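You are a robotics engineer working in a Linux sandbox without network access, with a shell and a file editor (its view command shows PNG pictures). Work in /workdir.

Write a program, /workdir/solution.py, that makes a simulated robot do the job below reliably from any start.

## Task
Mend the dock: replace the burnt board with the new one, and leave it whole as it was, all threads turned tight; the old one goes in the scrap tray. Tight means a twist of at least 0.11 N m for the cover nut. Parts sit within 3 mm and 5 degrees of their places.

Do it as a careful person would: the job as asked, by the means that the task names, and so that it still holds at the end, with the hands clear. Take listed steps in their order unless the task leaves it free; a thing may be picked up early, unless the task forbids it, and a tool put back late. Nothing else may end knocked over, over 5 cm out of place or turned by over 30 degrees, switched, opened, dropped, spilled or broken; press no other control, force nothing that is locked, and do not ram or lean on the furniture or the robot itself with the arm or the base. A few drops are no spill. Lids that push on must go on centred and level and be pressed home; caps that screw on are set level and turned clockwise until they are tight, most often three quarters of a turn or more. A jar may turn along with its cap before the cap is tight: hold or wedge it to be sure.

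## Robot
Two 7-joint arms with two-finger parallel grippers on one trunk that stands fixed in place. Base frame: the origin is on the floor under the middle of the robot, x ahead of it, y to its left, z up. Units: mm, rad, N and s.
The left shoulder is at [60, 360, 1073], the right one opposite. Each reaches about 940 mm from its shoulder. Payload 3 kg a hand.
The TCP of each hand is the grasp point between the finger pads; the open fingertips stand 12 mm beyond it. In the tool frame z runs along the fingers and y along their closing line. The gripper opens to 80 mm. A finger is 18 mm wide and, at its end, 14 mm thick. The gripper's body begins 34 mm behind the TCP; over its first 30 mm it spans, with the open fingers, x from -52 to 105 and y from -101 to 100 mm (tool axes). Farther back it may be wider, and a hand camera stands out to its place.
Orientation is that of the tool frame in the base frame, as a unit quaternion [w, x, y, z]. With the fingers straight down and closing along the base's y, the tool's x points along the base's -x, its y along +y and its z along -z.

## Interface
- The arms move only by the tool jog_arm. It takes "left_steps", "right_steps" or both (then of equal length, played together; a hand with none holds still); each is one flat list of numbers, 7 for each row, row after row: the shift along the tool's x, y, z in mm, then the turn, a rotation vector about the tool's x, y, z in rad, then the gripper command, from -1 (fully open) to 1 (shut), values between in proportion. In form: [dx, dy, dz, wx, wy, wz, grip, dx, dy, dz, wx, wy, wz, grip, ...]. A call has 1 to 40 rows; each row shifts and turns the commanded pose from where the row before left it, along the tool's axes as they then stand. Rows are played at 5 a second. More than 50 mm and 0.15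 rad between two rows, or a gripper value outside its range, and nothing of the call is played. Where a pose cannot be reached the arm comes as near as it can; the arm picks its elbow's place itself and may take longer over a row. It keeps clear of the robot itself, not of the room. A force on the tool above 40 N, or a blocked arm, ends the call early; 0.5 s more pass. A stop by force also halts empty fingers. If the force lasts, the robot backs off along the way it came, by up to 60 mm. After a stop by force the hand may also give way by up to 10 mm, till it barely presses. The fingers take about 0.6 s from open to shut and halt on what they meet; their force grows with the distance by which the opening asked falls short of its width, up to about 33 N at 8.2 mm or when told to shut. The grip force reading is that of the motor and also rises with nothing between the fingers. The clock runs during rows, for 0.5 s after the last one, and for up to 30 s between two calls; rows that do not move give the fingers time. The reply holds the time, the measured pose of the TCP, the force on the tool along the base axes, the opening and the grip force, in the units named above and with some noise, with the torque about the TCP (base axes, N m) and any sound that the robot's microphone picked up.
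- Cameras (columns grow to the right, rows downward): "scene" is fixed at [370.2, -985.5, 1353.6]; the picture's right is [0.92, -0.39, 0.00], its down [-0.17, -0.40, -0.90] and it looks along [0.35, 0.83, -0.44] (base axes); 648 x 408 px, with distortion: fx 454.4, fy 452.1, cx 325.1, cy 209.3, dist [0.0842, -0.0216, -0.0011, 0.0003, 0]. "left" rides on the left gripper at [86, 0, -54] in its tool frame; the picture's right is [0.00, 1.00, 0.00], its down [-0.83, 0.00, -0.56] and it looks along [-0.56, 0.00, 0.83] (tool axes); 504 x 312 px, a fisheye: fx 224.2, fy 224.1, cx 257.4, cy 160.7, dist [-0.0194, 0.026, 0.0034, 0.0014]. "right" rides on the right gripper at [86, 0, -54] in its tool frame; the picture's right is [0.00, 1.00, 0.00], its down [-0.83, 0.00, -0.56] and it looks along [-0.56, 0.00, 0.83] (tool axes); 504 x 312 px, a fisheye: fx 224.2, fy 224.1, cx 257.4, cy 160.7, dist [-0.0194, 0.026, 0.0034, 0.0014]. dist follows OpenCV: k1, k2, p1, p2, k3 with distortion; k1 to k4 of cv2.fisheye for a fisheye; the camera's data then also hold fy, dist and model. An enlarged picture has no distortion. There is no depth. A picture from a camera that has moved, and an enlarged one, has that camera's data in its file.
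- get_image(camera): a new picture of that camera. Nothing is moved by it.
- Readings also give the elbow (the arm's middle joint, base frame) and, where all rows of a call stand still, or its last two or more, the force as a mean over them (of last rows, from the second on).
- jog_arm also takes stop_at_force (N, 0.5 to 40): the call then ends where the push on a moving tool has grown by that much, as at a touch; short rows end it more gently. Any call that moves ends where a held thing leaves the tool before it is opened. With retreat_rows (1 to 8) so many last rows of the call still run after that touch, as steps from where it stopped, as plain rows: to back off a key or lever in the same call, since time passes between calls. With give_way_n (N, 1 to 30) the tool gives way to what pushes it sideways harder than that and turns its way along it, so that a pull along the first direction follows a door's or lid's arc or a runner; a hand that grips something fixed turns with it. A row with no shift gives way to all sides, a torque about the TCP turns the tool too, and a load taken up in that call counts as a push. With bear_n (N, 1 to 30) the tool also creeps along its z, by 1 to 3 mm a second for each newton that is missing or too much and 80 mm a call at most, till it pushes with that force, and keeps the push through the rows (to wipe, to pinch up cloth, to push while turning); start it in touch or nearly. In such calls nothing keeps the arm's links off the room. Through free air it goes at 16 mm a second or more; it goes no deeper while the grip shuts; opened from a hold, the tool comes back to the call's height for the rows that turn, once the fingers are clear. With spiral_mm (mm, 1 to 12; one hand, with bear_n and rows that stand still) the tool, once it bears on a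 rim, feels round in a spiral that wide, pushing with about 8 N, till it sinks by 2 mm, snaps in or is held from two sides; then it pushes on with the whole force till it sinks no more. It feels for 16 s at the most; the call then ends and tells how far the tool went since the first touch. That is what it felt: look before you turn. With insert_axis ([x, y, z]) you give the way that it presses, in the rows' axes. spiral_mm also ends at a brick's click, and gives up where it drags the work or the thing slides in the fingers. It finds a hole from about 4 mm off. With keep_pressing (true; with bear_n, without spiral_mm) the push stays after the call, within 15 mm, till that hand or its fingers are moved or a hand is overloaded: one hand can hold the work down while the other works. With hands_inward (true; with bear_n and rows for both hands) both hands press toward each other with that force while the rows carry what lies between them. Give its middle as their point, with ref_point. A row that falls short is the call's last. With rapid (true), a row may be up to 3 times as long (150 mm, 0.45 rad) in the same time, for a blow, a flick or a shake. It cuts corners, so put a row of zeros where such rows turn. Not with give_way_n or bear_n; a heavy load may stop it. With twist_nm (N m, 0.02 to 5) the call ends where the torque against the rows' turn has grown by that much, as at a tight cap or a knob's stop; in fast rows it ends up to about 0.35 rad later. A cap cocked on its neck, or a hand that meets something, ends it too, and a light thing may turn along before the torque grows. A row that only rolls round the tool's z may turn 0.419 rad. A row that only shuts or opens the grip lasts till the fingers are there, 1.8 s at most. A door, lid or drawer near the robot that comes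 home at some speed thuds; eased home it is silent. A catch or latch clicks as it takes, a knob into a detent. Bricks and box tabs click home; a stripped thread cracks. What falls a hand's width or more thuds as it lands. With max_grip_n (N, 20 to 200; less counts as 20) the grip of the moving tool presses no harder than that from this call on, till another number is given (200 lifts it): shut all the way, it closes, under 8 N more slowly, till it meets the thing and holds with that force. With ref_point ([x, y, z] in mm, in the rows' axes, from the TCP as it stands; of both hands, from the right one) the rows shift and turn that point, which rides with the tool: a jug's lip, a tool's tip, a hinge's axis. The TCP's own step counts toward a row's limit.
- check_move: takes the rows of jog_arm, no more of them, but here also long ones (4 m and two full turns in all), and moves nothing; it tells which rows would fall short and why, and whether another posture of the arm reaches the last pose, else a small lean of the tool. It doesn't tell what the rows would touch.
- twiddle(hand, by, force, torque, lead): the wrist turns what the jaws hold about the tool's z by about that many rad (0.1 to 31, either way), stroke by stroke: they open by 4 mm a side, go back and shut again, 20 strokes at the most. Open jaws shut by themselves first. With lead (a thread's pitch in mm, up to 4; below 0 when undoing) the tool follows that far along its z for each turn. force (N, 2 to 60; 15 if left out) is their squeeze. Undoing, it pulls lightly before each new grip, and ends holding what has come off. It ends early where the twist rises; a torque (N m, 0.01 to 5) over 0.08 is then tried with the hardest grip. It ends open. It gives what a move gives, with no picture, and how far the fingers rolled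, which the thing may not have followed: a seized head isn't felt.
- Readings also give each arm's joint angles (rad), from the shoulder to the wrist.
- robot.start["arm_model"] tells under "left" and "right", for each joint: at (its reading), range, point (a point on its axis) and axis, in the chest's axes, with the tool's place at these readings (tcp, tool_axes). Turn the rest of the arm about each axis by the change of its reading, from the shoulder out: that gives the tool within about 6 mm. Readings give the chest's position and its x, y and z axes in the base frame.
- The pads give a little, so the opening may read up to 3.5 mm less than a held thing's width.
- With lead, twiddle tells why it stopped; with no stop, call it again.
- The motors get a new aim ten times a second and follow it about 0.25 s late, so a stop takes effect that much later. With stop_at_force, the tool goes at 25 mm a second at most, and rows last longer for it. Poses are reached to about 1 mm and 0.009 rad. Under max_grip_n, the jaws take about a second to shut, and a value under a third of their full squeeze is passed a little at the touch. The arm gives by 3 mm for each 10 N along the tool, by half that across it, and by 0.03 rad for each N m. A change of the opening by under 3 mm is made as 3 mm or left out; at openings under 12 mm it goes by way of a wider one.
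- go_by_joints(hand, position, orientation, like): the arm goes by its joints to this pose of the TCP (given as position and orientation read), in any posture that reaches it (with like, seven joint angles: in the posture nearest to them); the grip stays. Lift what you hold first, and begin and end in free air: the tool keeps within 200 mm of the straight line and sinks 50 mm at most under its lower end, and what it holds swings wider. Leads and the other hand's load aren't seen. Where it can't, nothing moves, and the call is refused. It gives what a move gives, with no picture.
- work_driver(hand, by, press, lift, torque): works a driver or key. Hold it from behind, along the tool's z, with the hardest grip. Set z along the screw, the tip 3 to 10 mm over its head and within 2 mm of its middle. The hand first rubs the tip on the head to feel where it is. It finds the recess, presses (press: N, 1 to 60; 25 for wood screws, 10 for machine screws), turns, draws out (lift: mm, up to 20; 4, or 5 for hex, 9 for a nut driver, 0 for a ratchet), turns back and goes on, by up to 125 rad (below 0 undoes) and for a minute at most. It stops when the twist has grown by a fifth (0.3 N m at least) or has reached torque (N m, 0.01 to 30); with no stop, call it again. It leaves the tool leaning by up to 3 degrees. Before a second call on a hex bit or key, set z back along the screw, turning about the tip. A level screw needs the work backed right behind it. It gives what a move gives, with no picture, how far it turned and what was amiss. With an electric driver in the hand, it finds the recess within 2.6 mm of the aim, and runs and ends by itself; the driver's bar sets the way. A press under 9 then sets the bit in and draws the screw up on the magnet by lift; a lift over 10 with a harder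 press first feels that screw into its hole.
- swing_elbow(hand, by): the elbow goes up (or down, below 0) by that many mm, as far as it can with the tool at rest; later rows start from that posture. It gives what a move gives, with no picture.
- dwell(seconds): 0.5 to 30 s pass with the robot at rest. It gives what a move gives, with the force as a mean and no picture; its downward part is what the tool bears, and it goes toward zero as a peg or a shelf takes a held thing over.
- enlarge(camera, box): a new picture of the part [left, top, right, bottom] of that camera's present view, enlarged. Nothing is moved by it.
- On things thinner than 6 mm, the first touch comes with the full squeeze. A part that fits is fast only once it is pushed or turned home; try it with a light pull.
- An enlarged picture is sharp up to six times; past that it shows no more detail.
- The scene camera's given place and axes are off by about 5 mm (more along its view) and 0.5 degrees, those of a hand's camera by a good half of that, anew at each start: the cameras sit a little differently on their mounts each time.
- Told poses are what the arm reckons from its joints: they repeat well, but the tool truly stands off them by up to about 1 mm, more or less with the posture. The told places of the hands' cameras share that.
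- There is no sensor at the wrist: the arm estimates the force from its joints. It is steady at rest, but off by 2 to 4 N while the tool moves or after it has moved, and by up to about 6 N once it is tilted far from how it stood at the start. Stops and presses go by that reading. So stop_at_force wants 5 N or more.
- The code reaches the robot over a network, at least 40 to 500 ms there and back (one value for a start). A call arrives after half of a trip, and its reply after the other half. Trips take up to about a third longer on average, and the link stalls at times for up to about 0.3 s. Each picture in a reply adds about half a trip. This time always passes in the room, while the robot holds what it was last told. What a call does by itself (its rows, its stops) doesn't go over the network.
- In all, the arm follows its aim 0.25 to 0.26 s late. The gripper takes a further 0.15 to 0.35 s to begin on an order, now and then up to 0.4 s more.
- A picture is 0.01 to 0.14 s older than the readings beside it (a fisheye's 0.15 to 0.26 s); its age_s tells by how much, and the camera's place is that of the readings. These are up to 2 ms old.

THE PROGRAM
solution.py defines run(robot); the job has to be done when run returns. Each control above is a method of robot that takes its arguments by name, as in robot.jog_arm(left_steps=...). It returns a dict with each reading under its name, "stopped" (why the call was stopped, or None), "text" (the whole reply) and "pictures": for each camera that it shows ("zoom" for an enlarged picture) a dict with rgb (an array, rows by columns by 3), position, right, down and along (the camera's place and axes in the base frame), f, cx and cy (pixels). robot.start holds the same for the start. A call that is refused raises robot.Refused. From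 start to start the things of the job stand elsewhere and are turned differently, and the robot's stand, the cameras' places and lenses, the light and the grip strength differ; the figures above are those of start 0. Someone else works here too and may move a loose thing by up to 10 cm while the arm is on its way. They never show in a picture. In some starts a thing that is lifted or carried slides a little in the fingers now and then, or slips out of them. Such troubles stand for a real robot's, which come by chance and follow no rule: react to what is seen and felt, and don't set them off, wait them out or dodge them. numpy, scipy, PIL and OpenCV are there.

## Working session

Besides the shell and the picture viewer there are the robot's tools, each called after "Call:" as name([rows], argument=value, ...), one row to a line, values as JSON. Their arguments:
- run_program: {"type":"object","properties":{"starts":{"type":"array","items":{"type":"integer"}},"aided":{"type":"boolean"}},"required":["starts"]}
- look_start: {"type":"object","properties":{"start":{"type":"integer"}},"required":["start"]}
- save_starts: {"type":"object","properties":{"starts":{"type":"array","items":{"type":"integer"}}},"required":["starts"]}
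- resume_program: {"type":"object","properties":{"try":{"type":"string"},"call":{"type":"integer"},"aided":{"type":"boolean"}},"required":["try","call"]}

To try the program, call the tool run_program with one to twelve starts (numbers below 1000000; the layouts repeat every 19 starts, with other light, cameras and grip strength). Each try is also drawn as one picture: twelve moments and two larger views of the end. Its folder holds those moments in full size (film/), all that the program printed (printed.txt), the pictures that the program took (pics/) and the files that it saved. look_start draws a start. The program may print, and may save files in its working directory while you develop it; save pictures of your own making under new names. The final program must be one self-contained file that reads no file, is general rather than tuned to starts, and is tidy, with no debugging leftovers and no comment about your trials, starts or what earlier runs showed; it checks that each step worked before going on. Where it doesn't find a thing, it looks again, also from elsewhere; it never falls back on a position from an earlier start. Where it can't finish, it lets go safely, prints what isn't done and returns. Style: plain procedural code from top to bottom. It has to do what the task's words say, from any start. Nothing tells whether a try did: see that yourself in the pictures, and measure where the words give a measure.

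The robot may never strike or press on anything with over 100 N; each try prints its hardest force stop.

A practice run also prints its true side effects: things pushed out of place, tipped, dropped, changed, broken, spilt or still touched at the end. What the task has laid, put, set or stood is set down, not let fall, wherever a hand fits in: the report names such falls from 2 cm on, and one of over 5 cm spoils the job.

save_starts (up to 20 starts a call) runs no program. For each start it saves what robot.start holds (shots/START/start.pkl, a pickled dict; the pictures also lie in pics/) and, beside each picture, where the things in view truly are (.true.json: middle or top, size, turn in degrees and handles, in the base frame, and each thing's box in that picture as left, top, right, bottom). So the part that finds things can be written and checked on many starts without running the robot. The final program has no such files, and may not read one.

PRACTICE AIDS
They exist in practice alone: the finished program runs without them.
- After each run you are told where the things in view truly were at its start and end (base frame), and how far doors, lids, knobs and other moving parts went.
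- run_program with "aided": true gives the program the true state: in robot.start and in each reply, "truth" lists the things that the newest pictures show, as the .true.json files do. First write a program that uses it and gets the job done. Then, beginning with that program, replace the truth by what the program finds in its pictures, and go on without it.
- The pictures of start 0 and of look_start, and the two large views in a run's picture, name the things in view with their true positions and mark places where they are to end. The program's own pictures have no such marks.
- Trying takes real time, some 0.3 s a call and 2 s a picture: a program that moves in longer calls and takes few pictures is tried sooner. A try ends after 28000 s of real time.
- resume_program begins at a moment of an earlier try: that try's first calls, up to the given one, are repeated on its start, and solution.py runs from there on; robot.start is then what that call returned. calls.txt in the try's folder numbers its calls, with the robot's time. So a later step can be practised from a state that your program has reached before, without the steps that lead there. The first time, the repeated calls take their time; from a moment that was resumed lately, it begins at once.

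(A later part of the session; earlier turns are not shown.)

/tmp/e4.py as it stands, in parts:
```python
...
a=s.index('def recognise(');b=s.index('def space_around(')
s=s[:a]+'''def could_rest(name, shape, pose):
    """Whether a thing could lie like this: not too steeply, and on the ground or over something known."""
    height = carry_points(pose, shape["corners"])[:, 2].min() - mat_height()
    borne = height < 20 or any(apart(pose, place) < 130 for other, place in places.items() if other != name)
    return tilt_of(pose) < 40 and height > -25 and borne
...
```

```bash
cd /workdir; cat src/c_vision.py; python3 - <<'EOF'
import ast,re
src=open('solution.py').read()
t=ast.parse(src)
names=[]
for n in t.body:
    if isinstance(n,(ast.FunctionDef,ast.ClassDef)): names.append(n.name)
    elif isinstance(n,ast.Assign):
        for x in n.targets:
            for y in ast.walk(x):
                if isinstance(y,ast.Name): names.append(y.id)
    elif isinstance(n,(ast.Import,ast.ImportFrom)):
        names+= [a.asname or a.name for a in n.names]
for n in names:
    if len(re.findall(r'\b'+n+r'\b',src))<2: print("unused",n)
import collections
print([k for k,v in collections.Counter(names).items() if v>1])
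# unused locals
for f in ast.walk(t):
    if isinstance(f,ast.FunctionDef):
        st={x.id for x in ast.walk(f) if isinstance(x,ast.Name) and isinstance(x.ctx,ast.Store)}|{a.arg for a in f.args.args}
        ld={x.id for x in ast.walk(f) if isinstance(x,ast.Name) and isinstance(x.ctx,ast.Load)}
        u=st-ld-{'_'}
        if u: print(f.name,u)
print(re.findall(r'open\(|truth|pickle|imwrite|debug',src))
EOF
```

```text
# ---------------------------------------------------------------- pictures

# Ranges of log(G / R), log(G / B) and brightness for each colour, once the cast is taken out.
# The glossy boards have a second, paler range for where they mirror a lamp.
COLOURS = dict(
    mat=(0.36, 1.10, -0.13, 0.15, 25, 255), wood=(-0.24, 0.06, 0.14, 0.48, 70, 260),
    cover=(0.16, 0.85, 0.20, 0.85, 15, 170), pink=(-0.46, -0.21, -0.12, 0.07, 90, 260),
    pcb=(0.22, 2.50, 0.18, 1.10, 15, 220, 0.10, 0.40, 0.10, 0.40, 80, 220),
    yellow=(-0.60, 0.00, 0.72, 3.50, 40, 260), gold=(-0.75, -0.05, 0.40, 2.50, 45, 260),
    brown=(-0.90, -0.04, 0.14, 0.64, 5, 150), red=(-3.00, -0.65, -0.30, 0.60, 30, 260),
    blue=(-0.10, 1.00, -1.80, -0.30, 25, 220), white=(-0.15, 0.15, -0.10, 0.20, 70, 260),
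    grey=(-0.15, 0.15, -0.12, 0.14, 55, 260), black=(-0.24, 0.16, -0.20, 0.21, -20, 80))
SOFTNESS = (0.12, 0.12, 20)     # over how much of each range's end the likeness fades
MAT_TINT = np.array([0.54, 0.03])


def tint_of(rgb):
    logs = np.log(rgb + 4)
    return logs[..., 1:2] - logs[..., ::2]


def colour_cast(rgb):
    """The camera's colour cast, read off the teal mat."""
    rgb = cv2.blur(rgb.astype(np.float32), (5, 5))
    tints, middle = tint_of(rgb)[rgb[..., 1] > 60], MAT_TINT
    for radius in (0.2, 0.12, 0.08):
        near = tints[np.linalg.norm(tints - middle, axis=1) < radius]
        if len(near) < 500:
            return np.zeros(2)
        middle = np.median(near, axis=0)
    return middle - MAT_TINT


def likeness(view, colour, scale, blur=0.0):
    """A map, 0 to 1, of how much each pixel looks like the colour; scale is in pixels to the mm."""
    if colour.startswith("no "):
        return 1 - likeness(view, colour[3:], scale, blur)
    key = (colour, round(scale, 1), round(blur, 1))
    if key not in view["maps"]:
        if colour in COLOURS:
            like = np.max([np.prod([np.clip(0.5 + np.minimum(value - low, high - value) / soft, 0, 1)
                                    for value, (low, high), soft in zip(view["channels"], ranges, SOFTNESS)], axis=0)
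                           for ranges in np.reshape(COLOURS[colour], (-1, 3, 2)).tolist()], axis=0)
        else:
            level = np.log(view["channels"][2] + 8)
            contrast = level - cv2.GaussianBlur(level, (0, 0), 2.5 * scale)
            like = np.clip(contrast / (0.15 if colour == "light" else -0.25), 0, 1)
        like = like.astype(np.float32)
        view["maps"][key] = cv2.GaussianBlur(like, (0, 0), blur) if blur else like
    return view["maps"][key]


def camera_pose(view):
    return view["told"] @ view["mount"]


def to_pixels(view, points):
    camera = camera_pose(view)
    local = (points - camera[:3, 3]) @ camera[:3, :3]
    if view["fisheye"] is None:
        flat = local[..., :2] / np.maximum(local[..., 2:], 1.0)
    else:
        radius = np.linalg.norm(local[..., :2], axis=-1, keepdims=True) + 1e-9
        angle = np.arctan2(radius, local[..., 2:])
        flat = local[..., :2] / radius * angle * np.polyval([*view["fisheye"][::-1], 1], angle ** 2)
    return flat * view["focus"] + view["centre"]


def sample(image, pixels):
    pixels = pixels.astype(np.float32)
    grid = pixels.reshape(-1, pixels.shape[-2], 2) if pixels.ndim > 1 else pixels.reshape(1, 1, 2)
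    values = cv2.remap(image, grid, None, cv2.INTER_LINEAR, borderMode=cv2.BORDER_CONSTANT)
    return values.reshape(pixels.shape[:-1] + image.shape[2:])


def pixel_scale(view, point):
    """Pixels to the mm at this point."""
    steps = to_pixels(view, point + np.eye(3)) - to_pixels(view, point)
    return float(np.sqrt((steps ** 2).sum() / 2))


def hide(view, corners):
    """Mark what a convex solid with these corners hides."""
    between = np.linspace(0, 1, 5)[:, None, None, None]
    pixels = to_pixels(view, (corners[:, None] * between + corners[None] * (1 - between)).reshape(-1, 3))
    hull = cv2.convexHull(np.clip(pixels, -2e4, 2e4).astype(np.int32))
    seen = view["seen"].copy()
    cv2.fillConvexPoly(seen, hull, 0)
    cv2.polylines(seen, [hull], True, 0, 5)
    return dict(view, seen=seen)


def told_pose(picture):
    pose = pose_at(picture["position"])
    pose[:3, :3] = Rotation.from_matrix(np.c_[picture["right"], picture["down"], picture["along"]]).as_matrix()
    return pose


def lens_of(picture):
    return dict(focus=np.array([picture["f"], picture.get("fy", picture["f"])]),
                centre=np.array([picture["cx"], picture["cy"]]),
                fisheye=list(picture["dist"]) if picture.get("model") == "fisheye" else None)


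def make_view(picture, hand, opening, mount, cast):
    """A picture with its camera, its colour channels and a mask of what the hand does not hide."""
    smooth = cv2.GaussianBlur(np.asarray(picture["rgb"], np.float32), (0, 0), 0.8)
    tint = tint_of(smooth) - np.float32(cast)
    view = dict(lens_of(picture), told=told_pose(picture), mount=mount, maps={}, root=np.sqrt(smooth + 4),
                channels=(tint[..., 0], tint[..., 1], smooth.max(axis=2)), seen=np.zeros(smooth.shape[:2], np.float32))
    view["seen"][2:-2, 2:-2] = 1
    if view["fisheye"] is not None:
        rows, columns = np.indices(view["seen"].shape)
        view["seen"] *= np.hypot(columns - view["centre"][0], rows - view["centre"][1]) < 1.08 * view["focus"][0]
    solids = [[[x, y, z] for x in (-22, 30) for y in (-100, 100) for z in (34, 50)]]
    for side in (-1, 1):
        solids.append([[x, side * (opening / 2 + y), z] for x in (-9.5, 9.5) for y in (0, 15) for z in (-12.5, 12)])
        solids.append([[x, side * (opening / 2 + y), z] for x in (-11, 11)
                       for y, z in ((4, 10), (17, 4), (8, 36), (42, 36))])
    for solid in solids:
        view = hide(view, carry_points(hand, solid))
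    return view


# ---------------------------------------------------------------- fitting models to pictures

def first_hits(model, eye, points):
    """For the ray from the eye through each point: the first prism met, and where (1 = at the point)."""
    rays = points - eye
    nearest, which = np.full(len(points), np.inf), np.full(len(points), -1)
    for index, solid in enumerate(model):
        planes = solid["planes"]
        rate = rays @ planes[:, :3].T + 1e-12
        crossing = (planes[:, 3] - planes[:, :3] @ eye) / rate
        enter = np.where(rate < 0, crossing, -np.inf).max(axis=1)
        leave = np.where(rate > 0, crossing, np.inf).min(axis=1)
        met = (enter < leave) & (enter < nearest)
        nearest[met], which[met] = enter[met], index
    return which, nearest


def colours_at(model, eye, points):
    return np.array([str(solid["colour"]) for solid in model] + ["None"])[first_hits(model, eye, points)[0]]


def silhouettes(model, eye, most):
    """Points on the coloured solids' outlines: place, tangent, way out, way in to the middle, and which solid."""
    rows = []
    for index, solid in enumerate(model):
        if solid["weight"]:
            facing = (solid["planes"][:, :3] @ eye > solid["planes"][:, 3])[solid["faces"]]
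            on = np.flatnonzero(facing[:, 0] != facing[:, 1])
            on = on[::len(on) // most + 1]
            rows.append(np.c_[solid["points"][on], solid["tangents"][on],
                              solid["points"][on] - solid["corners"].mean(axis=0), np.full(len(on), index)])
    points, tangents, spokes, owners = np.split(np.concatenate(rows), [3, 6, 9], axis=1)
    outward = unit(np.cross(tangents, points - eye))
    depths = (spokes * outward).sum(axis=1, keepdims=True)
    return points, tangents, outward * np.sign(depths), np.abs(depths), owners[:, 0].astype(int)


def patch_samples(model, eye, gap):
    """By colour: points that should show it (weight over 0) and points around that should not."""
    points, _, outward, depths, owners = silhouettes(model, eye, 50)
    deep = (depths[:, 0] > 7) & (np.arange(len(points)) % 2 == 0)
    inner = np.r_[points - outward * np.minimum(gap, depths), (points - outward * depths / 2)[deep]]
    colours, weights = (np.array([solid[key] for solid in model]) for key in ("colour", "weight"))
    rows = []
    for points, owners, sign in ((inner, np.r_[owners, owners[deep]], 1), (points + outward * gap, owners, -1)):
        keep = (colours_at(model, eye, points) == colours[owners]) == (sign > 0)
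        points, owners = points[keep], owners[keep]
        rows.append(np.c_[points, sign * weights[owners] / np.bincount(owners, minlength=1)[owners], owners])
    rows = np.concatenate(rows)
    colours = colours[rows[:, 4].astype(int)]
    return {colour: rows[colours == colour, :4] for colour in dict.fromkeys(colours)}


def edge_samples(model, eye):
    """Visible points where a solid's colour ends: place, tangent, way out and colour."""
    points, tangents, outward, _, owners = silhouettes(model, eye, 500)
    colours = np.array([str(solid["colour"]) for solid in model])[owners]
    visible = first_hits(model, eye, points)[1] > 1 - 0.6 / np.linalg.norm(points - eye, axis=1)
    visible &= colours_at(model, eye, points + 0.5 * outward) != colours
    return points[visible], tangents[visible], outward[visible], colours[visible]


def eye_in(view, pose):
    return (inverse(pose) @ camera_pose(view))[:3, 3]


def sweep(views, model, around, span, yaws, keep):
    """The best level poses of a model within span of a point, at that point's height."""
    step = 2.0
    samples = patch_samples(model, np.array([0, 0, 1e4]), 3.0)
    inner = int(span / step)
    margin = int(max(np.linalg.norm(rows[:, :2], axis=1).max() for rows in samples.values()) / step) + 2
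    axis = np.arange(-inner - margin, inner + margin + 1) * step
    grid = np.stack(np.meshgrid(axis, axis, [0.0], indexing="ij"), -1)[:, :, 0] + around
    scales, size = [pixel_scale(view, np.array(around, float)) for view in views], 2 * inner + 1
    turns = np.array([pose_at([0, 0, 0], yaw)[:2, :2].T for yaw in yaws])
    scores = np.zeros((len(yaws), size, size), np.float32)
    for colour, rows in samples.items():
        likes = [likeness(view, colour, scale, 0.7 * scale) * view["seen"] + 0.25 * (1 - view["seen"])
                 for view, scale in zip(views, scales)]
        heights = np.round(rows[:, 2] / 2) * 2
        for height in np.unique(heights):
            layer = sum(sample(like, to_pixels(view, grid + [0, 0, height])) for view, like in zip(views, likes))
            part = rows[heights == height]
            for score, cells in zip(scores, np.round(part[:, :2] @ turns / step).astype(int) + margin):
                for (i, j), weight in zip(cells, np.float32(part[:, 3])):
                    score += weight * layer[i:i + size, j:j + size]
    poses = []
    for _ in range(keep):
        k, i, j = np.unravel_index(scores.argmax(), scores.shape)
        if scores[k, i, j] <= 0:
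            break
        poses.append(pose_at(grid[i + margin, j + margin], yaws[k]))
        scores[np.abs(wrap(np.array(yaws) - yaws[k])) < 35, max(0, i - 5):i + 6, max(0, j - 5):j + 6] = 0
    return poses


def patch_scores(view, samples, poses, blur):
    """How well the colours match at each of the poses: 1 at best, 0 on a plain ground."""
    scale = pixel_scale(view, poses[0, :3, 3])
    total, weight = np.zeros(len(poses)), 0.0
    for colour, rows in samples.items():
        pixels = to_pixels(view, rows[:, :3] @ poses[:, :3, :3].transpose(0, 2, 1) + poses[:, None, :3, 3])
        seen = sample(view["seen"], pixels[0]) > 0.99
        like = sample(likeness(view, colour, scale, blur * scale), pixels)
        shares = np.abs(rows[:, 3]) * seen
        inside, outside = shares * (rows[:, 3] > 0), shares * (rows[:, 3] < 0)
        total = total + like @ inside - like @ outside * inside.sum() / max(outside.sum(), 1e-6)
        weight += inside.sum()
    whole = sum(rows[rows[:, 3] > 0, 3].sum() for rows in samples.values())
    return total / max(weight, 0.3 * whole, 1e-6)


def nudged(pose, steps):
    """The pose after shifts and turns (x, y, z, then about x, y, z) in its own axes; one for each row."""
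    change = np.tile(np.eye(4), (len(steps), 1, 1))
    change[:, :3, :3] = Rotation.from_rotvec(steps[:, 3:], degrees=True).as_matrix()
    change[:, :3, 3] = steps[:, :3]
    return pose @ change


def settle(views, model, pose, spread):
    """Search around a pose, by the given spread, for the best match of the colours."""
    random = np.random.default_rng(0)
    spread, best = np.array(spread, float), np.zeros(6)
    cover = np.diag(spread ** 2)
    if len(views) == 1 and min(spread[:2]) > 1:
        sight = eye_in(views[0], pose)
        along = np.r_[sight / max(abs(sight[2]), 0.4 * np.linalg.norm(sight)) * spread[2], 0, 0, 0]
        cover += np.outer(along, along) - np.diag([0, 0, spread[2] ** 2, 0, 0, 0])
    for gap, blur, rounds in ((2.5, 1.2, 5), (1.2, 0.5, 7)):
        samples = [patch_samples(model, eye_in(view, nudged(pose, best[None])[0]), gap) for view in views]
        for _ in range(rounds):
            steps = np.r_[[best], random.multivariate_normal(best, cover, 400)]
            poses = nudged(pose, steps)
            scores = np.mean([patch_scores(view, rows, poses, blur) for view, rows in zip(views, samples)], axis=0)
            order = np.argsort(-scores + 0.002 * ((steps / spread) ** 2).sum(axis=1))[:30]
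            offsets = steps[order] - best
            cover = 0.2 * cover + 0.8 * offsets.T @ offsets / len(offsets)
            best = steps[order[:10]].mean(axis=0)
    return nudged(pose, best[None])[0]


def match_edges(view, model, pose, reach):
    """For each model edge point in view, the place of the picture's edge within reach of it."""
    points, tangents, outward, colours = edge_samples(model, eye_in(view, pose))
    pixels, along, out = (to_pixels(view, carry_points(pose, points + step)) for step in (0, tangents, outward))
    along -= pixels
    normals = unit(along[:, ::-1] * [1, -1])
    normals *= np.sign(((out - pixels) * normals).sum(axis=1))[:, None]
    scale = pixel_scale(view, pose[:3, 3])
    side, half = int(np.clip(1.2 * scale, 4, 12)), int(max(2 * reach * scale, 4))
    offsets = np.arange(-half - side, half + side + 1) * 0.5
    taps = (pixels[:, None] + offsets[:, None] * normals[:, None]
            + np.array([-0.4, 0, 0.4])[:, None, None, None] * along[:, None])
    profile = sample(view["root"], taps).mean(axis=0)
    like = np.zeros(profile.shape[:2])
    for colour in set(colours):
        like[colours == colour] = sample(likeness(view, colour, scale), taps[:, colours == colour]).mean(axis=0)
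    change = np.linalg.norm(profile[:, side + 2:2 - side] - profile[:, side - 2:-side - 2], axis=2)
    gate = like[:, :-2 * side] - like[:, 2 * side:]
    offsets = offsets[side:-side]
    strength = change * np.clip(gate + 0.15, 0.02, 0.7) * (1 - 0.5 * (offsets / offsets[-1]) ** 2)
    rows, peak = np.arange(len(points)), strength[:, 1:-1].argmax(axis=1) + 1
    before, here, after = (change[rows, peak + k] for k in (-1, 0, 1))
    shift = offsets[peak] + 0.5 * np.clip((after - before) / np.maximum(4 * here - 2 * before - 2 * after, 1e-6), -1, 1)
    trust = np.clip(here / 0.5, 0, 1) * np.clip(gate[rows, peak] * 2 + 0.3, 0, 1)
    seen = sample(view["seen"], taps[1, :, side:-side]).min(axis=1) > 0.99
    return dict(view=view, scale=scale, points=points[seen], normals=normals[seen], trust=trust[seen],
                places=(pixels + normals * shift[:, None])[seen], share=seen.mean())


def edge_errors(matches, pose):
    errors = []
    for match in matches:
        pixels = to_pixels(match["view"], carry_points(pose, match["points"]))
        errors.append(((pixels - match["places"]) * match["normals"]).sum(axis=1) / match["scale"])
    return np.concatenate(errors)


def offset_between(pose, other):
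    """The shifts and turns that lead from one pose to another, in the first one's axes."""
    change = inverse(pose) @ other
    return np.r_[change[:3, 3], Rotation.from_matrix(change[:3, :3]).as_rotvec(degrees=True)]


def refine(views, model, pose, spread, prior=None):
    """Fit a pose to the edges in the views. Gives it with the share of the visible edges that agree."""
    prior = pose if prior is None else prior
    steps, stiffness = offset_between(prior, pose), np.array(spread, float) ** -2
    for reach in (2.0, 1.2, 0.8):
        matches = [match_edges(view, model, pose, reach) for view in views]
        trust = np.concatenate([match["trust"] for match in matches])
        if len(trust) < 6:
            return pose, 0.0
        pixel = 1 / min(match["scale"] for match in matches)
        for _ in range(4):
            errors = edge_errors(matches, pose)
            slopes = np.array([edge_errors(matches, near) - errors
                               for near in nudged(prior, steps + 0.01 * np.eye(6))]).T / 0.01
            weights = trust / (1 + (errors / max(reach / 4, pixel / 2)) ** 2) * 2000 / len(trust)
            steps = steps - np.linalg.solve(slopes.T * weights @ slopes + np.diag(stiffness),
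                                            slopes.T @ (weights * errors) + steps * stiffness)
            pose = nudged(prior, steps[None])[0]
    agree = trust * (np.abs(edge_errors(matches, pose)) < max(0.4, pixel))
    return pose, agree.mean() * min(1.0, max(match["share"] for match in matches) / 0.3)


def solve_mount(cameras, poses):
    """The camera's true mount and the pose of one level thing, from its fits in several views."""
    prior = pose_at(poses[0][:3, 3], yaw_of(poses[0]))

    def unpack(values):
        return nudged(prior, values[None, :6])[0], nudged(np.eye(4), values[None, 6:])[0]

    def misfits(values):
        thing, mount = unpack(values)
        return np.array([offset_between(thing, camera @ mount @ inverse(camera) @ pose)
                         for camera, pose in zip(cameras, poses)])

    def weighed(values):
        return np.r_[(misfits(values) / [0.3, 0.3, 0.3, 0.25, 0.25, 0.08]).ravel(),
                     values / [30, 30, 30, 0.1, 0.1, 10, 4, 4, 5, 0.4, 0.4, 0.4]]

    values = least_squares(weighed, np.zeros(12), loss="soft_l1", f_scale=2.0).x
    return *unpack(values), np.abs(misfits(values)[:, :3]).max()


def colour_match(views, model, pose):
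    """How well the colours match at this pose; each of the model's main colours has to be there."""
    main, matches = {solid["colour"] for solid in model if solid["weight"] >= 2}, []
    for view in views:
        samples = patch_samples(model, eye_in(view, pose), 1.5)
        matches.append(min([patch_scores(view, samples, pose[None], 0.3)[0]]
                           + [1.5 * patch_scores(view, {colour: samples[colour]}, pose[None], 0.3)[0]
                              for colour in main & set(samples)]))
    return np.mean(matches)


def fit_from(views, model, guess, spread, prior=None, prior_spread=None):
    """Colours first, then edges. Gives the pose and a score: about 0.8 for the real thing, under 0.4 for others.

    The shield's holes and the cover's contacts repeat, so these two are also tried one pitch to each side.
    """
    start = settle(views, model, guess, spread)
    prior = guess if prior is None else prior
    prior_spread = 2.0 * np.array(spread) if prior_spread is None else prior_spread
    hops = [(0, 0)] + [(1, 0), (-1, 0), (0, 1), (0, -1)] * (model is SHIELD or model is COVER)
    best = None
    for _ in range(3):
        starts = [start @ pose_at([HOLE_PITCH * i, HOLE_PITCH * j, 0]) for i, j in hops]
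        choice = np.argmax([colour_match(views, model, pose) for pose in starts])
        if best is not None and choice == 0:
            break
        start, agreement = refine(views, model, starts[choice], prior_spread, prior)
        best = start, np.sqrt(agreement * max(0.0, colour_match(views, model, start)))
    return best


def poses_by_holes(views):
    """The shield's pose from each enlarged view that shows its whole grid of holes."""
    poses = []
    for view in views:
        if view["fisheye"] is None:
            level = np.log(view["channels"][2] + 8)
            ground = cv2.morphologyEx(level, cv2.MORPH_CLOSE, np.ones((21, 21), np.uint8))
            settings = cv2.SimpleBlobDetector_Params()
            settings.minArea, settings.minDistBetweenBlobs, settings.minConvexity = 5, 4, 0.85
            found, centres = cv2.findCirclesGrid(np.uint8(255 * np.exp(level - ground)), (7, 5),
                                                 blobDetector=cv2.SimpleBlobDetector_create(settings))
            if found:
                rays = (centres.reshape(-1, 2) - view["centre"]) / view["focus"]
                _, turn, shift = cv2.solvePnP(HOLES * [1, 1, 0], rays, np.eye(3), None, flags=cv2.SOLVEPNP_IPPE)
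                pose = camera_pose(view) @ turned(np.degrees(turn[:, 0]), shift[:, 0])
                poses.append(pose @ turned([180 * (pose[2, 2] < 0), 0, 0]) @ pose_at([0, 0, -HOLES[0, 2]]))
    return poses
[]
sweep {'score'}
[]
```

Call:
run_program(starts=[152,153,154,155,156,157,158,159,160,161,162,163])

```text
start 152: the program ran to its end; ended at 1613 s after 451 calls; force stops 0; side effects: none; picture: runs/051_start152/film.png
truly, at the start (base frame, mm): dock housing middle [756.0, 119.0, 881.0], turned -96.0 degrees; new board middle [849.0, 306.0, 866.0], turned 170.0 degrees; dock cover middle [756.0, 119.0, 904.0], turned -96.0 degrees; cover nut middle [762.0, 175.0, 902.0], turned -96.0 degrees; cover nut middle [749.0, 64.0, 902.0], turned -96.0 degrees; scrap tray top [764.0, -65.0, 862.0], turned -91.0 degrees; scrap tray middle [764.0, -65.0, 870.0], turned -91.0 degrees; dock leaflet middle [783.0, -472.0, 983.0], turned -88.0 degrees; foam pad middle [767.0, 263.0, 862.0], turned -91.0 degrees; repair mat middle [765.0, 103.0, 854.0], turned -91.0 degrees
truly, at the end (base frame, mm): dock housing middle [755.0, 118.0, 881.0], turned -96.0 degrees; new board middle [755.0, 118.0, 876.0], turned -96.0 degrees; shield can middle [754.0, 119.0, 876.0], turned -96.0 degrees; dock cover middle [754.0, 118.0, 904.0], turned -96.0 degrees; cover nut middle [761.0, 174.0, 902.0], turned 172.0 degrees; cover nut middle [748.0, 63.0, 902.0], turned -157.0 degrees; burnt board middle [772.0, -74.0, 870.0], turned 93.0 degrees; scrap tray top [764.0, -65.0, 862.0], turned -91.0 degrees; dock leaflet middle [783.0, -472.0, 983.0], turned -88.0 degrees
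truly, parts that move: escape key switch slides from 0 (shut) to 0 (open) mm: -0 at the start, -0 to -0 on the way, -0 at the end; tilde key switch slides from 0 (shut) to 0 (open) mm: -0 at the start, -0 to -0 on the way, -0 at the end; rewind key switch slides from 0 (shut) to 0 (open) mm: -0 at the start, -0 to -0 on the way, -0 at the end; tab key switch slides from 0 (shut) to 0 (open) mm: -0 at the start, -0 to -0 on the way, -0 at the end; quote key switch slides from 0 (shut) to 0 (open) mm: -0 at the start, -0 to -0 on the way, -0 at the end; menu key switch slides from 0 (shut) to 0 (open) mm: -0 at the start, -0 to -0 on the way, -0 at the end; one key switch slides from 0 (shut) to 0 (open) mm: -0 at the start, -0 to -0 on the way, -0 at the end; up key switch slides from 0 (shut) to 0 (open) mm: -0 at the start, -0 to -0 on the way, -0 at the end
Setback: the shield lies otherwise than planned for.
Setback: the shield was not seen in the fingers.
Setback: the shield did not go into its place.
The dock is mended.

start 153: the program ran to its end; ended at 1239 s after 334 calls; force stops 0; side effects: none; picture: runs/051_start153/film.png
truly, at the start (base frame, mm): dock housing middle [653.0, 141.0, 881.0], turned -95.0 degrees; new board middle [640.0, 359.0, 866.0], turned -21.0 degrees; dock cover middle [653.0, 141.0, 904.0], turned -95.0 degrees; cover nut middle [658.0, 196.0, 902.0], turned -95.0 degrees; cover nut middle [648.0, 85.0, 902.0], turned -95.0 degrees; scrap tray top [611.0, -26.0, 862.0], turned -152.0 degrees; scrap tray middle [611.0, -26.0, 870.0], turned -152.0 degrees; foam pad middle [633.0, 287.0, 862.0], turned -90.0 degrees; repair mat middle [634.0, 127.0, 854.0], turned -90.0 degrees; dock leaflet middle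 [629.0, -429.0, 983.0], turned -89.0 degrees; needle file middle [781.0, 109.0, 855.0], turned -90.0 degrees; front panel middle [880.0, 17.0, 856.0], turned -86.0 degrees; keyboard circuit board middle [846.0, 123.0, 857.0], turned -88.0 degrees; antistatic zip bag middle [919.0, 16.0, 857.0], turned -86.0 degrees
truly, at the end (base frame, mm): dock housing middle [657.0, 141.0, 881.0], turned -94.0 degrees; dock cover middle [657.0, 141.0, 904.0], turned -94.0 degrees; cover nut middle [661.0, 197.0, 902.0], turned -142.0 degrees; cover nut middle [654.0, 85.0, 902.0], turned -142.0 degrees; burnt board middle [607.0, -28.0, 870.0], turned -106.0 degrees; scrap tray top [612.0, -26.0, 862.0], turned -152.0 degrees; dock leaflet middle [629.0, -429.0, 983.0], turned -89.0 degrees; foam pad middle [634.0, 287.0, 862.0], turned -90.0 degrees
truly, parts that move: tilde key switch slides from 0 (shut) to 0 (open) mm: -0 at the start, -0 to -0 on the way, -0 at the end; escape key switch slides from 0 (shut) to 0 (open) mm: -0 at the start, -0 to -0 on the way, -0 at the end; quote key switch slides from 0 (shut) to 0 (open) mm: -0 at the start, -0 to -0 on the way, -0 at the end; function key switch slides from 0 (shut) to 0 (open) mm: -0 at the start, -0 to -0 on the way, -0 at the end; tab key switch slides from 0 (shut) to 0 (open) mm: -0 at the start, -0 to -0 on the way, -0 at the end; rewind key switch slides from 0 (shut) to 0 (open) mm: -0 at the start, -0 to -0 on the way, -0 at the end; menu key switch slides from 0 (shut) to 0 (open) mm: -0 at the start, -0 to -0 on the way, -0 at the end; one key switch slides from 0 (shut) to 0 (open) mm: -0 at the start, -0 to -0 on the way, -0 at the end
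The dock is mended.

start 154: the program ran to its end; ended at 1479 s after 394 calls; force stops 0; side effects: none; picture: runs/051_start154/film.png
truly, at the start (base frame, mm): dock housing middle [640.0, -55.0, 881.0], turned -97.0 degrees; new board middle [699.0, 86.0, 866.0], turned -105.0 degrees; dock cover middle [640.0, -55.0, 904.0], turned -97.0 degrees; cover nut middle [647.0, 1.0, 902.0], turned -97.0 degrees; cover nut middle [634.0, -110.0, 902.0], turned -97.0 degrees; scrap tray top [626.0, -210.0, 862.0], turned -95.0 degrees; foam pad middle [654.0, 117.0, 862.0], turned -95.0 degrees; dock leaflet middle [634.0, -588.0, 983.0], turned -94.0 degrees; repair mat middle [640.0, -43.0, 854.0], turned -95.0 degrees; scrap tray middle [626.0, -210.0, 870.0], turned -95.0 degrees; printed spacer block middle [820.0, 200.0, 857.0], turned -85.0 degrees; needle file middle [781.0, -41.0, 855.0], turned -90.0 degrees; keyboard circuit board middle [846.0, -27.0, 857.0], turned -88.0 degrees; cover glass middle [820.0, 360.0, 851.0], turned -94.0 degrees; steel parts dish middle [950.0, 200.0, 871.0], turned -90.0 degrees; sealed parts bag middle [941.0, -21.0, 859.0], turned -92.0 degrees
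truly, at the end (base frame, mm): dock housing middle [640.0, -54.0, 881.0], turned -97.0 degrees; new board middle [640.0, -54.0, 876.0], turned -98.0 degrees; shield can middle [641.0, -55.0, 876.0], turned -98.0 degrees; dock cover middle [641.0, -54.0, 904.0], turned -97.0 degrees; cover nut middle [647.0, 1.0, 902.0], turned -144.0 degrees; cover nut middle [633.0, -110.0, 902.0], turned 158.0 degrees; burnt board middle [614.0, -201.0, 870.0], turned -96.0 degrees; scrap tray top [626.0, -210.0, 862.0], turned -95.0 degrees; dock leaflet middle [634.0, -588.0, 983.0], turned -94.0 degrees
truly, parts that move: quote key switch slides from 0 (shut) to 0 (open) mm: -0 at the start, -0 to -0 on the way, -0 at the end; function key switch slides from 0 (shut) to 0 (open) mm: -0 at the start, -0 to -0 on the way, -0 at the end; tilde key switch slides from 0 (shut) to 0 (open) mm: -0 at the start, -0 to -0 on the way, -0 at the end; tab key switch slides from 0 (shut) to 0 (open) mm: -0 at the start, -0 to -0 on the way, -0 at the end; shift key switch slides from 0 (shut) to 0 (open) mm: -0 at the start, -0 to -0 on the way, -0 at the end; escape key switch slides from 0 (shut) to 0 (open) mm: -0 at the start, -0 to -0 on the way, -0 at the end; one key switch slides from 0 (shut) to 0 (open) mm: -0 at the start, -0 to -0 on the way, -0 at the end; z key switch slides from 0 (shut) to 0 (open) mm: -0 at the start, -0 to -0 on the way, -0 at the end
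Setback: the cover slipped out of the fingers.
Setback: the shield slipped out of the fingers.
The dock is mended.

start 155: the program ran to its end; ended at 1390 s after 358 calls; force stops 0; side effects: none; picture: runs/051_start155/film.png
truly, at the start (base frame, mm): dock housing middle [744.0, 137.0, 881.0], turned -85.0 degrees; new board middle [788.0, 355.0, 866.0], turned 14.0 degrees; dock cover middle [744.0, 137.0, 904.0], turned -85.0 degrees; cover nut middle [739.0, 193.0, 902.0], turned -85.0 degrees; cover nut middle [749.0, 81.0, 902.0], turned -85.0 degrees; scrap tray top [746.0, -9.0, 862.0], turned 179.0 degrees; dock leaflet middle [721.0, -356.0, 983.0], turned -89.0 degrees; foam pad middle [723.0, 289.0, 862.0], turned -88.0 degrees; scrap tray middle [746.0, -9.0, 870.0], turned 179.0 degrees
truly, at the end (base frame, mm): dock housing middle [748.0, 136.0, 881.0], turned -86.0 degrees; dock cover middle [748.0, 137.0, 904.0], turned -86.0 degrees; cover nut middle [744.0, 192.0, 902.0], turned -139.0 degrees; cover nut middle [752.0, 80.0, 902.0], turned -139.0 degrees; burnt board middle [730.0, -9.0, 870.0], turned -92.0 degrees; scrap tray top [747.0, -9.0, 862.0], turned 179.0 degrees; dock leaflet middle [721.0, -356.0, 983.0], turned -89.0 degrees
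truly, parts that move: quote key switch slides from 0 (shut) to 0 (open) mm: -0 at the start, -0 to -0 on the way, -0 at the end; function key switch slides from 0 (shut) to 0 (open) mm: -0 at the start, -0 to -0 on the way, -0 at the end; tilde key switch slides from 0 (shut) to 0 (open) mm: -0 at the start, -0 to -0 on the way, -0 at the end; tab key switch slides from 0 (shut) to 0 (open) mm: -0 at the start, -0 to -0 on the way, -0 at the end; shift key switch slides from 0 (shut) to 0 (open) mm: -0 at the start, -0 to -0 on the way, -0 at the end; escape key switch slides from 0 (shut) to 0 (open) mm: -0 at the start, -0 to -0 on the way, -0 at the end; a key switch slides from 0 (shut) to 0 (open) mm: -0 at the start, -0 to -0 on the way, -0 at the end; control key switch slides from 0 (shut) to 0 (open) mm: -0 at the start, -0 to -0 on the way, -0 at the end
Setback: the tray was not where it had been seen.
The dock is mended.

start 156: the program ran to its end; ended at 1301 s after 336 calls; force stops 0; side effects: none; picture: runs/051_start156/film.png
truly, at the start (base frame, mm): dock housing middle [794.0, 198.0, 881.0], turned -90.0 degrees; new board middle [867.0, 351.0, 866.0], turned -77.0 degrees; dock cover middle [794.0, 198.0, 904.0], turned -90.0 degrees; cover nut middle [793.0, 254.0, 902.0], turned -90.0 degrees; cover nut middle [794.0, 142.0, 902.0], turned -90.0 degrees; scrap tray top [768.0, 50.0, 862.0], turned -175.0 degrees; scrap tray middle [768.0, 50.0, 870.0], turned -175.0 degrees; repair mat middle [781.0, 173.0, 854.0], turned -94.0 degrees; dock leaflet middle [771.0, -380.0, 983.0], turned -91.0 degrees; foam pad middle [791.0, 332.0, 862.0], turned -94.0 degrees
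truly, at the end (base frame, mm): dock housing middle [792.0, 196.0, 881.0], turned -90.0 degrees; dock cover middle [792.0, 197.0, 904.0], turned -90.0 degrees; cover nut middle [792.0, 252.0, 902.0], turned -144.0 degrees; cover nut middle [791.0, 140.0, 902.0], turned -178.0 degrees; burnt board middle [771.0, 50.0, 870.0], turned -90.0 degrees; scrap tray top [768.0, 50.0, 862.0], turned -175.0 degrees; dock leaflet middle [771.0, -380.0, 983.0], turned -91.0 degrees
truly, parts that move: escape key switch slides from 0 (shut) to 0 (open) mm: -0 at the start, -0 to -0 on the way, -0 at the end; tilde key switch slides from 0 (shut) to 0 (open) mm: -0 at the start, -0 to -0 on the way, -0 at the end; tab key switch slides from 0 (shut) to 0 (open) mm: -0 at the start, -0 to -0 on the way, -0 at the end; rewind key switch slides from 0 (shut) to 0 (open) mm: -0 at the start, -0 to -0 on the way, -0 at the end; quote key switch slides from 0 (shut) to 0 (open) mm: -0 at the start, -0 to -0 on the way, -0 at the end; menu key switch slides from 0 (shut) to 0 (open) mm: -0 at the start, -0 to -0 on the way, -0 at the end; up key switch slides from 0 (shut) to 0 (open) mm: -0 at the start, -0 to -0 on the way, -0 at the end; quieter key switch slides from 0 (shut) to 0 (open) mm: -0 at the start, -0 to -0 on the way, -0 at the end
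The dock is mended.

start 157: the program ran to its end; ended at 1313 s after 344 calls; force stops 0; side effects: none; picture: runs/051_start157/film.png
truly, at the start (base frame, mm): dock housing middle [612.0, 59.0, 881.0], turned -96.0 degrees; new board middle [630.0, 251.0, 872.0], turned -40.0 degrees; dock cover middle [612.0, 59.0, 904.0], turned -96.0 degrees; cover nut middle [618.0, 115.0, 902.0], turned -96.0 degrees; cover nut middle [607.0, 4.0, 902.0], turned -96.0 degrees; scrap tray top [594.0, -91.0, 862.0], turned 90.0 degrees; scrap tray middle [594.0, -91.0, 870.0], turned 90.0 degrees; dock leaflet middle [616.0, -490.0, 983.0], turned -91.0 degrees; foam pad middle [616.0, 201.0, 862.0], turned -91.0 degrees; repair mat middle [614.0, 41.0, 854.0], turned -91.0 degrees; front panel middle [880.0, -83.0, 856.0], turned -86.0 degrees; needle file middle [781.0, 9.0, 855.0], turned -90.0 degrees; cover glass middle [820.0, 410.0, 851.0], turned -94.0 degrees; printed spacer block middle [820.0, 250.0, 857.0], turned -85.0 degrees; antistatic zip bag middle [919.0, -84.0, 857.0], turned -86.0 degrees; soldering mat middle [916.0, -83.0, 853.0], turned -90.0 degrees
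truly, at the end (base frame, mm): dock housing middle [611.0, 59.0, 881.0], turned -97.0 degrees; dock cover middle [611.0, 59.0, 904.0], turned -97.0 degrees; cover nut middle [617.0, 115.0, 902.0], turned 179.0 degrees; cover nut middle [604.0, 3.0, 902.0], turned -141.0 degrees; burnt board middle [597.0, -94.0, 870.0], turned -97.0 degrees; scrap tray top [594.0, -91.0, 862.0], turned 90.0 degrees; dock leaflet middle [616.0, -490.0, 983.0], turned -91.0 degrees
truly, parts that move: escape key switch slides from 0 (shut) to 0 (open) mm: -0 at the start, -0 to -0 on the way, -0 at the end; tilde key switch slides from 0 (shut) to 0 (open) mm: -0 at the start, -0 to -0 on the way, -0 at the end; tab key switch slides from 0 (shut) to 0 (open) mm: -0 at the start, -0 to -0 on the way, -0 at the end; quote key switch slides from 0 (shut) to 0 (open) mm: -0 at the start, -0 to -0 on the way, -0 at the end; one key switch slides from 0 (shut) to 0 (open) mm: -0 at the start, -0 to -0 on the way, -0 at the end; shift key switch slides from 0 (shut) to 0 (open) mm: -0 at the start, -0 to -0 on the way, -0 at the end; rewind key switch slides from 0 (shut) to 0 (open) mm: -0 at the start, -0 to -0 on the way, -0 at the end; up key switch slides from 0 (shut) to 0 (open) mm: -0 at the start, -0 to -0 on the way, -0 at the end
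The dock is mended.

start 158: the program ran to its end; ended at 1432 s after 399 calls; force stops 0; side effects: none; picture: runs/051_start158/film.png
truly, at the start (base frame, mm): dock housing middle [674.0, 34.0, 881.0], turned -93.0 degrees; new board middle [774.0, -8.0, 864.0], turned -166.0 degrees; dock cover middle [674.0, 34.0, 904.0], turned -93.0 degrees; cover nut middle [677.0, 90.0, 902.0], turned -93.0 degrees; cover nut middle [671.0, -22.0, 902.0], turned -93.0 degrees; scrap tray top [720.0, -134.0, 862.0], turned 61.0 degrees; foam pad middle [689.0, 162.0, 862.0], turned -94.0 degrees; scrap tray middle [720.0, -134.0, 870.0], turned 61.0 degrees; dock leaflet middle [681.0, -497.0, 983.0], turned -89.0 degrees; repair mat middle [676.0, 2.0, 854.0], turned -94.0 degrees; printed spacer block middle [870.0, 250.0, 857.0], turned -85.0 degrees; needle file middle [831.0, 9.0, 855.0], turned -90.0 degrees; cover glass middle [870.0, 410.0, 851.0], turned -94.0 degrees
truly, at the end (base frame, mm): dock housing middle [672.0, 34.0, 881.0], turned -93.0 degrees; new board middle [672.0, 34.0, 876.0], turned -93.0 degrees; shield can middle [672.0, 33.0, 876.0], turned -93.0 degrees; dock cover middle [673.0, 34.0, 904.0], turned -93.0 degrees; cover nut middle [675.0, 90.0, 902.0], turned -140.0 degrees; cover nut middle [669.0, -22.0, 902.0], turned -142.0 degrees; burnt board middle [716.0, -139.0, 870.0], turned 105.0 degrees; scrap tray top [720.0, -134.0, 862.0], turned 61.0 degrees; dock leaflet middle [681.0, -497.0, 983.0], turned -89.0 degrees
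truly, parts that move: escape key switch slides from 0 (shut) to 0 (open) mm: -0 at the start, -0 to -0 on the way, -0 at the end; tilde key switch slides from 0 (shut) to 0 (open) mm: -0 at the start, -0 to -0 on the way, -0 at the end; tab key switch slides from 0 (shut) to 0 (open) mm: -0 at the start, -0 to -0 on the way, -0 at the end; quote key switch slides from 0 (shut) to 0 (open) mm: -0 at the start, -0 to -0 on the way, -0 at the end; rewind key switch slides from 0 (shut) to 0 (open) mm: -0 at the start, -0 to -0 on the way, -0 at the end; shift key switch slides from 0 (shut) to 0 (open) mm: -0 at the start, -0 to -0 on the way, -0 at the end; function key switch slides from 0 (shut) to 0 (open) mm: -0 at the start, -0 to -0 on the way, -0 at the end; a key switch slides from 0 (shut) to 0 (open) mm: -0 at the start, -0 to -0 on the way, -0 at the end
The dock is mended.

start 159: the program ran to its end; ended at 1353 s after 360 calls; force stops 0; side effects: none; picture: runs/051_start159/film.png
truly, at the start (base frame, mm): dock housing middle [727.0, -22.0, 881.0], turned -89.0 degrees; new board middle [645.0, 121.0, 866.0], turned 22.0 degrees; dock cover middle [727.0, -22.0, 904.0], turned -89.0 degrees; cover nut middle [726.0, 34.0, 902.0], turned -89.0 degrees; cover nut middle [728.0, -78.0, 902.0], turned -89.0 degrees; scrap tray top [744.0, -171.0, 862.0], turned -86.0 degrees; scrap tray middle [744.0, -171.0, 870.0], turned -86.0 degrees; foam pad middle [722.0, 156.0, 862.0], turned -86.0 degrees; repair mat middle [733.0, -4.0, 854.0], turned -86.0 degrees; dock leaflet middle [732.0, -499.0, 983.0], turned -94.0 degrees; needle file middle [881.0, 9.0, 855.0], turned -90.0 degrees; printed spacer block middle [920.0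, 250.0, 857.0], turned -85.0 degrees
truly, at the end (base frame, mm): dock housing middle [725.0, -22.0, 881.0], turned -89.0 degrees; new board middle [725.0, -22.0, 876.0], turned -89.0 degrees; shield can middle [726.0, -22.0, 876.0], turned -89.0 degrees; dock cover middle [725.0, -21.0, 904.0], turned -89.0 degrees; cover nut middle [724.0, 34.0, 902.0], turned -136.0 degrees; cover nut middle [726.0, -78.0, 902.0], turned 36.0 degrees; burnt board middle [753.0, -174.0, 870.0], turned 97.0 degrees; scrap tray top [744.0, -171.0, 862.0], turned -86.0 degrees; dock leaflet middle [732.0, -499.0, 983.0], turned -94.0 degrees
truly, parts that move: function key switch slides from 0 (shut) to 0 (open) mm: -0 at the start, -0 to -0 on the way, -0 at the end; quote key switch slides from 0 (shut) to 0 (open) mm: -0 at the start, -0 to -0 on the way, -0 at the end; shift key switch slides from 0 (shut) to 0 (open) mm: -0 at the start, -0 to -0 on the way, -0 at the end; tilde key switch slides from 0 (shut) to 0 (open) mm: -0 at the start, -0 to -0 on the way, -0 at the end; tab key switch slides from 0 (shut) to 0 (open) mm: -0 at the start, -0 to -0 on the way, -0 at the end; escape key switch slides from 0 (shut) to 0 (open) mm: -0 at the start, -0 to -0 on the way, -0 at the end; rewind key switch slides from 0 (shut) to 0 (open) mm: -0 at the start, -0 to -0 on the way, -0 at the end; menu key switch slides from 0 (shut) to 0 (open) mm: -0 at the start, -0 to -0 on the way, -0 at the end
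The dock is mended.

start 160: the program ran to its end; ended at 1409 s after 347 calls; force stops 0; side effects: none; picture: runs/051_start160/film.png
truly, at the start (base frame, mm): dock housing middle [721.0, 21.0, 881.0], turned -90.0 degrees; new board middle [727.0, 281.0, 858.0], turned -156.0 degrees; dock cover middle [721.0, 21.0, 904.0], turned -90.0 degrees; cover nut middle [721.0, 77.0, 902.0], turned -90.0 degrees; cover nut middle [720.0, -35.0, 902.0], turned -90.0 degrees; scrap tray top [690.0, -135.0, 862.0], turned 71.0 degrees; scrap tray middle [690.0, -135.0, 870.0], turned 71.0 degrees; foam pad middle [745.0, 162.0, 862.0], turned -92.0 degrees; repair mat middle [738.0, 2.0, 854.0], turned -92.0 degrees; dock leaflet middle [750.0, -512.0, 983.0], turned -91.0 degrees
truly, at the end (base frame, mm): dock housing middle [720.0, 20.0, 881.0], turned -91.0 degrees; dock cover middle [720.0, 20.0, 904.0], turned -91.0 degrees; cover nut middle [721.0, 76.0, 902.0], turned -179.0 degrees; cover nut middle [720.0, -36.0, 902.0], turned -144.0 degrees; burnt board middle [682.0, -123.0, 870.0], turned -112.0 degrees; scrap tray top [690.0, -135.0, 862.0], turned 71.0 degrees; dock leaflet middle [750.0, -512.0, 983.0], turned -91.0 degrees
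truly, parts that move: tilde key switch slides from 0 (shut) to 0 (open) mm: -0 at the start, -0 to -0 on the way, -0 at the end; escape key switch slides from 0 (shut) to 0 (open) mm: -0 at the start, -0 to -0 on the way, -0 at the end; quote key switch slides from 0 (shut) to 0 (open) mm: -0 at the start, -0 to -0 on the way, -0 at the end; tab key switch slides from 0 (shut) to 0 (open) mm: -0 at the start, -0 to -0 on the way, -0 at the end; function key switch slides from 0 (shut) to 0 (open) mm: -0 at the start, -0 to -0 on the way, -0 at the end; shift key switch slides from 0 (shut) to 0 (open) mm: -0 at the start, -0 to -0 on the way, -0 at the end; a key switch slides from 0 (shut) to 0 (open) mm: -0 at the start, -0 to -0 on the way, -0 at the end; control key switch slides from 0 (shut) to 0 (open) mm: -0 at the start, -0 to -0 on the way, -0 at the end
The dock is mended.

start 161: the program ran to its end; ended at 1276 s after 349 calls; force stops 0; side effects: none; picture: runs/051_start161/film.png
truly, at the start (base frame, mm): dock housing middle [605.0, 75.0, 881.0], turned -92.0 degrees; new board middle [503.0, 164.0, 866.0], turned 142.0 degrees; dock cover middle [605.0, 75.0, 904.0], turned -92.0 degrees; cover nut middle [607.0, 131.0, 902.0], turned -92.0 degrees; cover nut middle [603.0, 19.0, 902.0], turned -92.0 degrees; scrap tray top [591.0, -127.0, 862.0], turned -90.0 degrees; scrap tray middle [591.0, -127.0, 870.0], turned -90.0 degrees; foam pad middle [591.0, 201.0, 862.0], turned -90.0 degrees; repair mat middle [591.0, 41.0, 854.0], turned -90.0 degrees; front panel middle [830.0, -83.0, 856.0], turned -86.0 degrees; dock leaflet middle [585.0, -510.0, 983.0], turned -90.0 degrees; needle file middle [731.0, 9.0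, 855.0], turned -90.0 degrees; keyboard circuit board middle [796.0, 23.0, 857.0], turned -88.0 degrees; antistatic zip bag middle [869.0, -84.0, 857.0], turned -86.0 degrees; soldering mat middle [866.0, -83.0, 853.0], turned -90.0 degrees; printed spacer block middle [770.0, 250.0, 857.0], turned -85.0 degrees
truly, at the end (base frame, mm): dock housing middle [603.0, 75.0, 881.0], turned -93.0 degrees; dock cover middle [603.0, 76.0, 904.0], turned -93.0 degrees; cover nut middle [606.0, 131.0, 902.0], turned -148.0 degrees; cover nut middle [600.0, 19.0, 902.0], turned -158.0 degrees; burnt board middle [595.0, -131.0, 870.0], turned -94.0 degrees; scrap tray top [591.0, -127.0, 862.0], turned -90.0 degrees; dock leaflet middle [585.0, -510.0, 983.0], turned -90.0 degrees
truly, parts that move: escape key switch slides from 0 (shut) to 0 (open) mm: -0 at the start, -0 to -0 on the way, -0 at the end; tilde key switch slides from 0 (shut) to 0 (open) mm: -0 at the start, -0 to -0 on the way, -0 at the end; rewind key switch slides from 0 (shut) to 0 (open) mm: -0 at the start, -0 to -0 on the way, -0 at the end; tab key switch slides from 0 (shut) to 0 (open) mm: -0 at the start, -0 to -0 on the way, -0 at the end; menu key switch slides from 0 (shut) to 0 (open) mm: -0 at the start, -0 to -0 on the way, -0 at the end; one key switch slides from 0 (shut) to 0 (open) mm: -0 at the start, -0 to -0 on the way, -0 at the end; up key switch slides from 0 (shut) to 0 (open) mm: -0 at the start, -0 to -0 on the way, -0 at the end; quieter key switch slides from 0 (shut) to 0 (open) mm: -0 at the start, -0 to -0 on the way, -0 at the end
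The dock is mended.

start 162: the program ran to its end; ended at 1368 s after 359 calls; force stops 0; side effects: none; picture: runs/051_start162/film.png
truly, at the start (base frame, mm): dock housing middle [628.0, 68.0, 881.0], turned -89.0 degrees; new board middle [665.0, 186.0, 870.0], turned 14.0 degrees; dock cover middle [628.0, 68.0, 904.0], turned -89.0 degrees; cover nut middle [627.0, 124.0, 902.0], turned -89.0 degrees; cover nut middle [629.0, 12.0, 902.0], turned -89.0 degrees; scrap tray top [605.0, -102.0, 862.0], turned -154.0 degrees; scrap tray middle [605.0, -102.0, 870.0], turned -154.0 degrees; foam pad middle [622.0, 198.0, 862.0], turned -86.0 degrees; dock leaflet middle [637.0, -497.0, 983.0], turned -94.0 degrees; repair mat middle [635.0, 39.0, 854.0], turned -86.0 degrees; printed spacer block middle [820.0, 250.0, 857.0], turned -85.0 degrees; cover glass middle [820.0, 410.0, 851.0], turned -94.0 degrees; needle file middle [781.0, 9.0, 855.0], turned -90.0 degrees
truly, at the end (base frame, mm): dock housing middle [625.0, 68.0, 881.0], turned -89.0 degrees; dock cover middle [625.0, 69.0, 904.0], turned -89.0 degrees; cover nut middle [624.0, 124.0, 902.0], turned -147.0 degrees; cover nut middle [626.0, 12.0, 902.0], turned -141.0 degrees; burnt board middle [596.0, -105.0, 870.0], turned -97.0 degrees; scrap tray top [605.0, -102.0, 862.0], turned -154.0 degrees; dock leaflet middle [637.0, -497.0, 983.0], turned -94.0 degrees
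truly, parts that move: escape key switch slides from 0 (shut) to 0 (open) mm: -0 at the start, -0 to -0 on the way, -0 at the end; tilde key switch slides from 0 (shut) to 0 (open) mm: -0 at the start, -0 to -0 on the way, -0 at the end; rewind key switch slides from 0 (shut) to 0 (open) mm: -0 at the start, -0 to -0 on the way, -0 at the end; tab key switch slides from 0 (shut) to 0 (open) mm: -0 at the start, -0 to -0 on the way, -0 at the end; quote key switch slides from 0 (shut) to 0 (open) mm: -0 at the start, -0 to -0 on the way, -0 at the end; menu key switch slides from 0 (shut) to 0 (open) mm: -0 at the start, -0 to -0 on the way, -0 at the end; one key switch slides from 0 (shut) to 0 (open) mm: -0 at the start, -0 to -0 on the way, -0 at the end; shift key switch slides from 0 (shut) to 0 (open) mm: -0 at the start, -0 to -0 on the way, -0 at the end
Setback: the cover lies otherwise than planned for.
The dock is mended.

start 163: the program ran to its end; ended at 1407 s after 374 calls; force stops 0; side effects: none; picture: runs/051_start163/film.png
truly, at the start (base frame, mm): dock housing middle [691.0, -71.0, 881.0], turned -97.0 degrees; new board middle [724.0, 120.0, 872.0], turned -27.0 degrees; dock cover middle [691.0, -71.0, 904.0], turned -97.0 degrees; cover nut middle [698.0, -16.0, 902.0], turned -97.0 degrees; cover nut middle [685.0, -127.0, 902.0], turned -97.0 degrees; scrap tray top [666.0, -231.0, 862.0], turned -95.0 degrees; foam pad middle [696.0, 96.0, 862.0], turned -95.0 degrees; dock leaflet middle [697.0, -538.0, 983.0], turned -91.0 degrees; scrap tray middle [666.0, -231.0, 870.0], turned -95.0 degrees; printed spacer block middle [870.0, 200.0, 857.0], turned -85.0 degrees; cover glass middle [870.0, 360.0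, 851.0], turned -94.0 degrees; repair mat middle [681.0, -63.0, 854.0], turned -95.0 degrees; needle file middle [831.0, -41.0, 855.0], turned -90.0 degrees; audio board middle [860.0, 520.0, 853.0], turned -96.0 degrees; sanding block middle [990.0, 340.0, 865.0], turned -86.0 degrees; steel parts dish middle [1000.0, 200.0, 871.0], turned -90.0 degrees
truly, at the end (base frame, mm): dock housing middle [689.0, -69.0, 881.0], turned -98.0 degrees; new board middle [689.0, -69.0, 876.0], turned -98.0 degrees; shield can middle [688.0, -70.0, 876.0], turned -99.0 degrees; dock cover middle [688.0, -69.0, 904.0], turned -99.0 degrees; cover nut middle [697.0, -14.0, 902.0], turned -147.0 degrees; cover nut middle [681.0, -125.0, 902.0], turned 42.0 degrees; burnt board middle [672.0, -233.0, 870.0], turned 81.0 degrees; scrap tray top [666.0, -231.0, 862.0], turned -95.0 degrees; dock leaflet middle [697.0, -538.0, 983.0], turned -91.0 degrees
truly, parts that move: function key switch slides from 0 (shut) to 0 (open) mm: -0 at the start, -0 to -0 on the way, -0 at the end; quote key switch slides from 0 (shut) to 0 (open) mm: -0 at the start, -0 to -0 on the way, -0 at the end; shift key switch slides from 0 (shut) to 0 (open) mm: -0 at the start, -0 to -0 on the way, -0 at the end; tilde key switch slides from 0 (shut) to 0 (open) mm: -0 at the start, -0 to -0 on the way, -0 at the end; tab key switch slides from 0 (shut) to 0 (open) mm: -0 at the start, -0 to -0 on the way, -0 at the end; escape key switch slides from 0 (shut) to 0 (open) mm: -0 at the start, -0 to -0 on the way, -0 at the end; control key switch slides from 0 (shut) to 0 (open) mm: -0 at the start, -0 to -0 on the way, -0 at the end; rewind key switch slides from 0 (shut) to 0 (open) mm: -0 at the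 start, -0 to -0 on the way, -0 at the end
The dock is mended.
```

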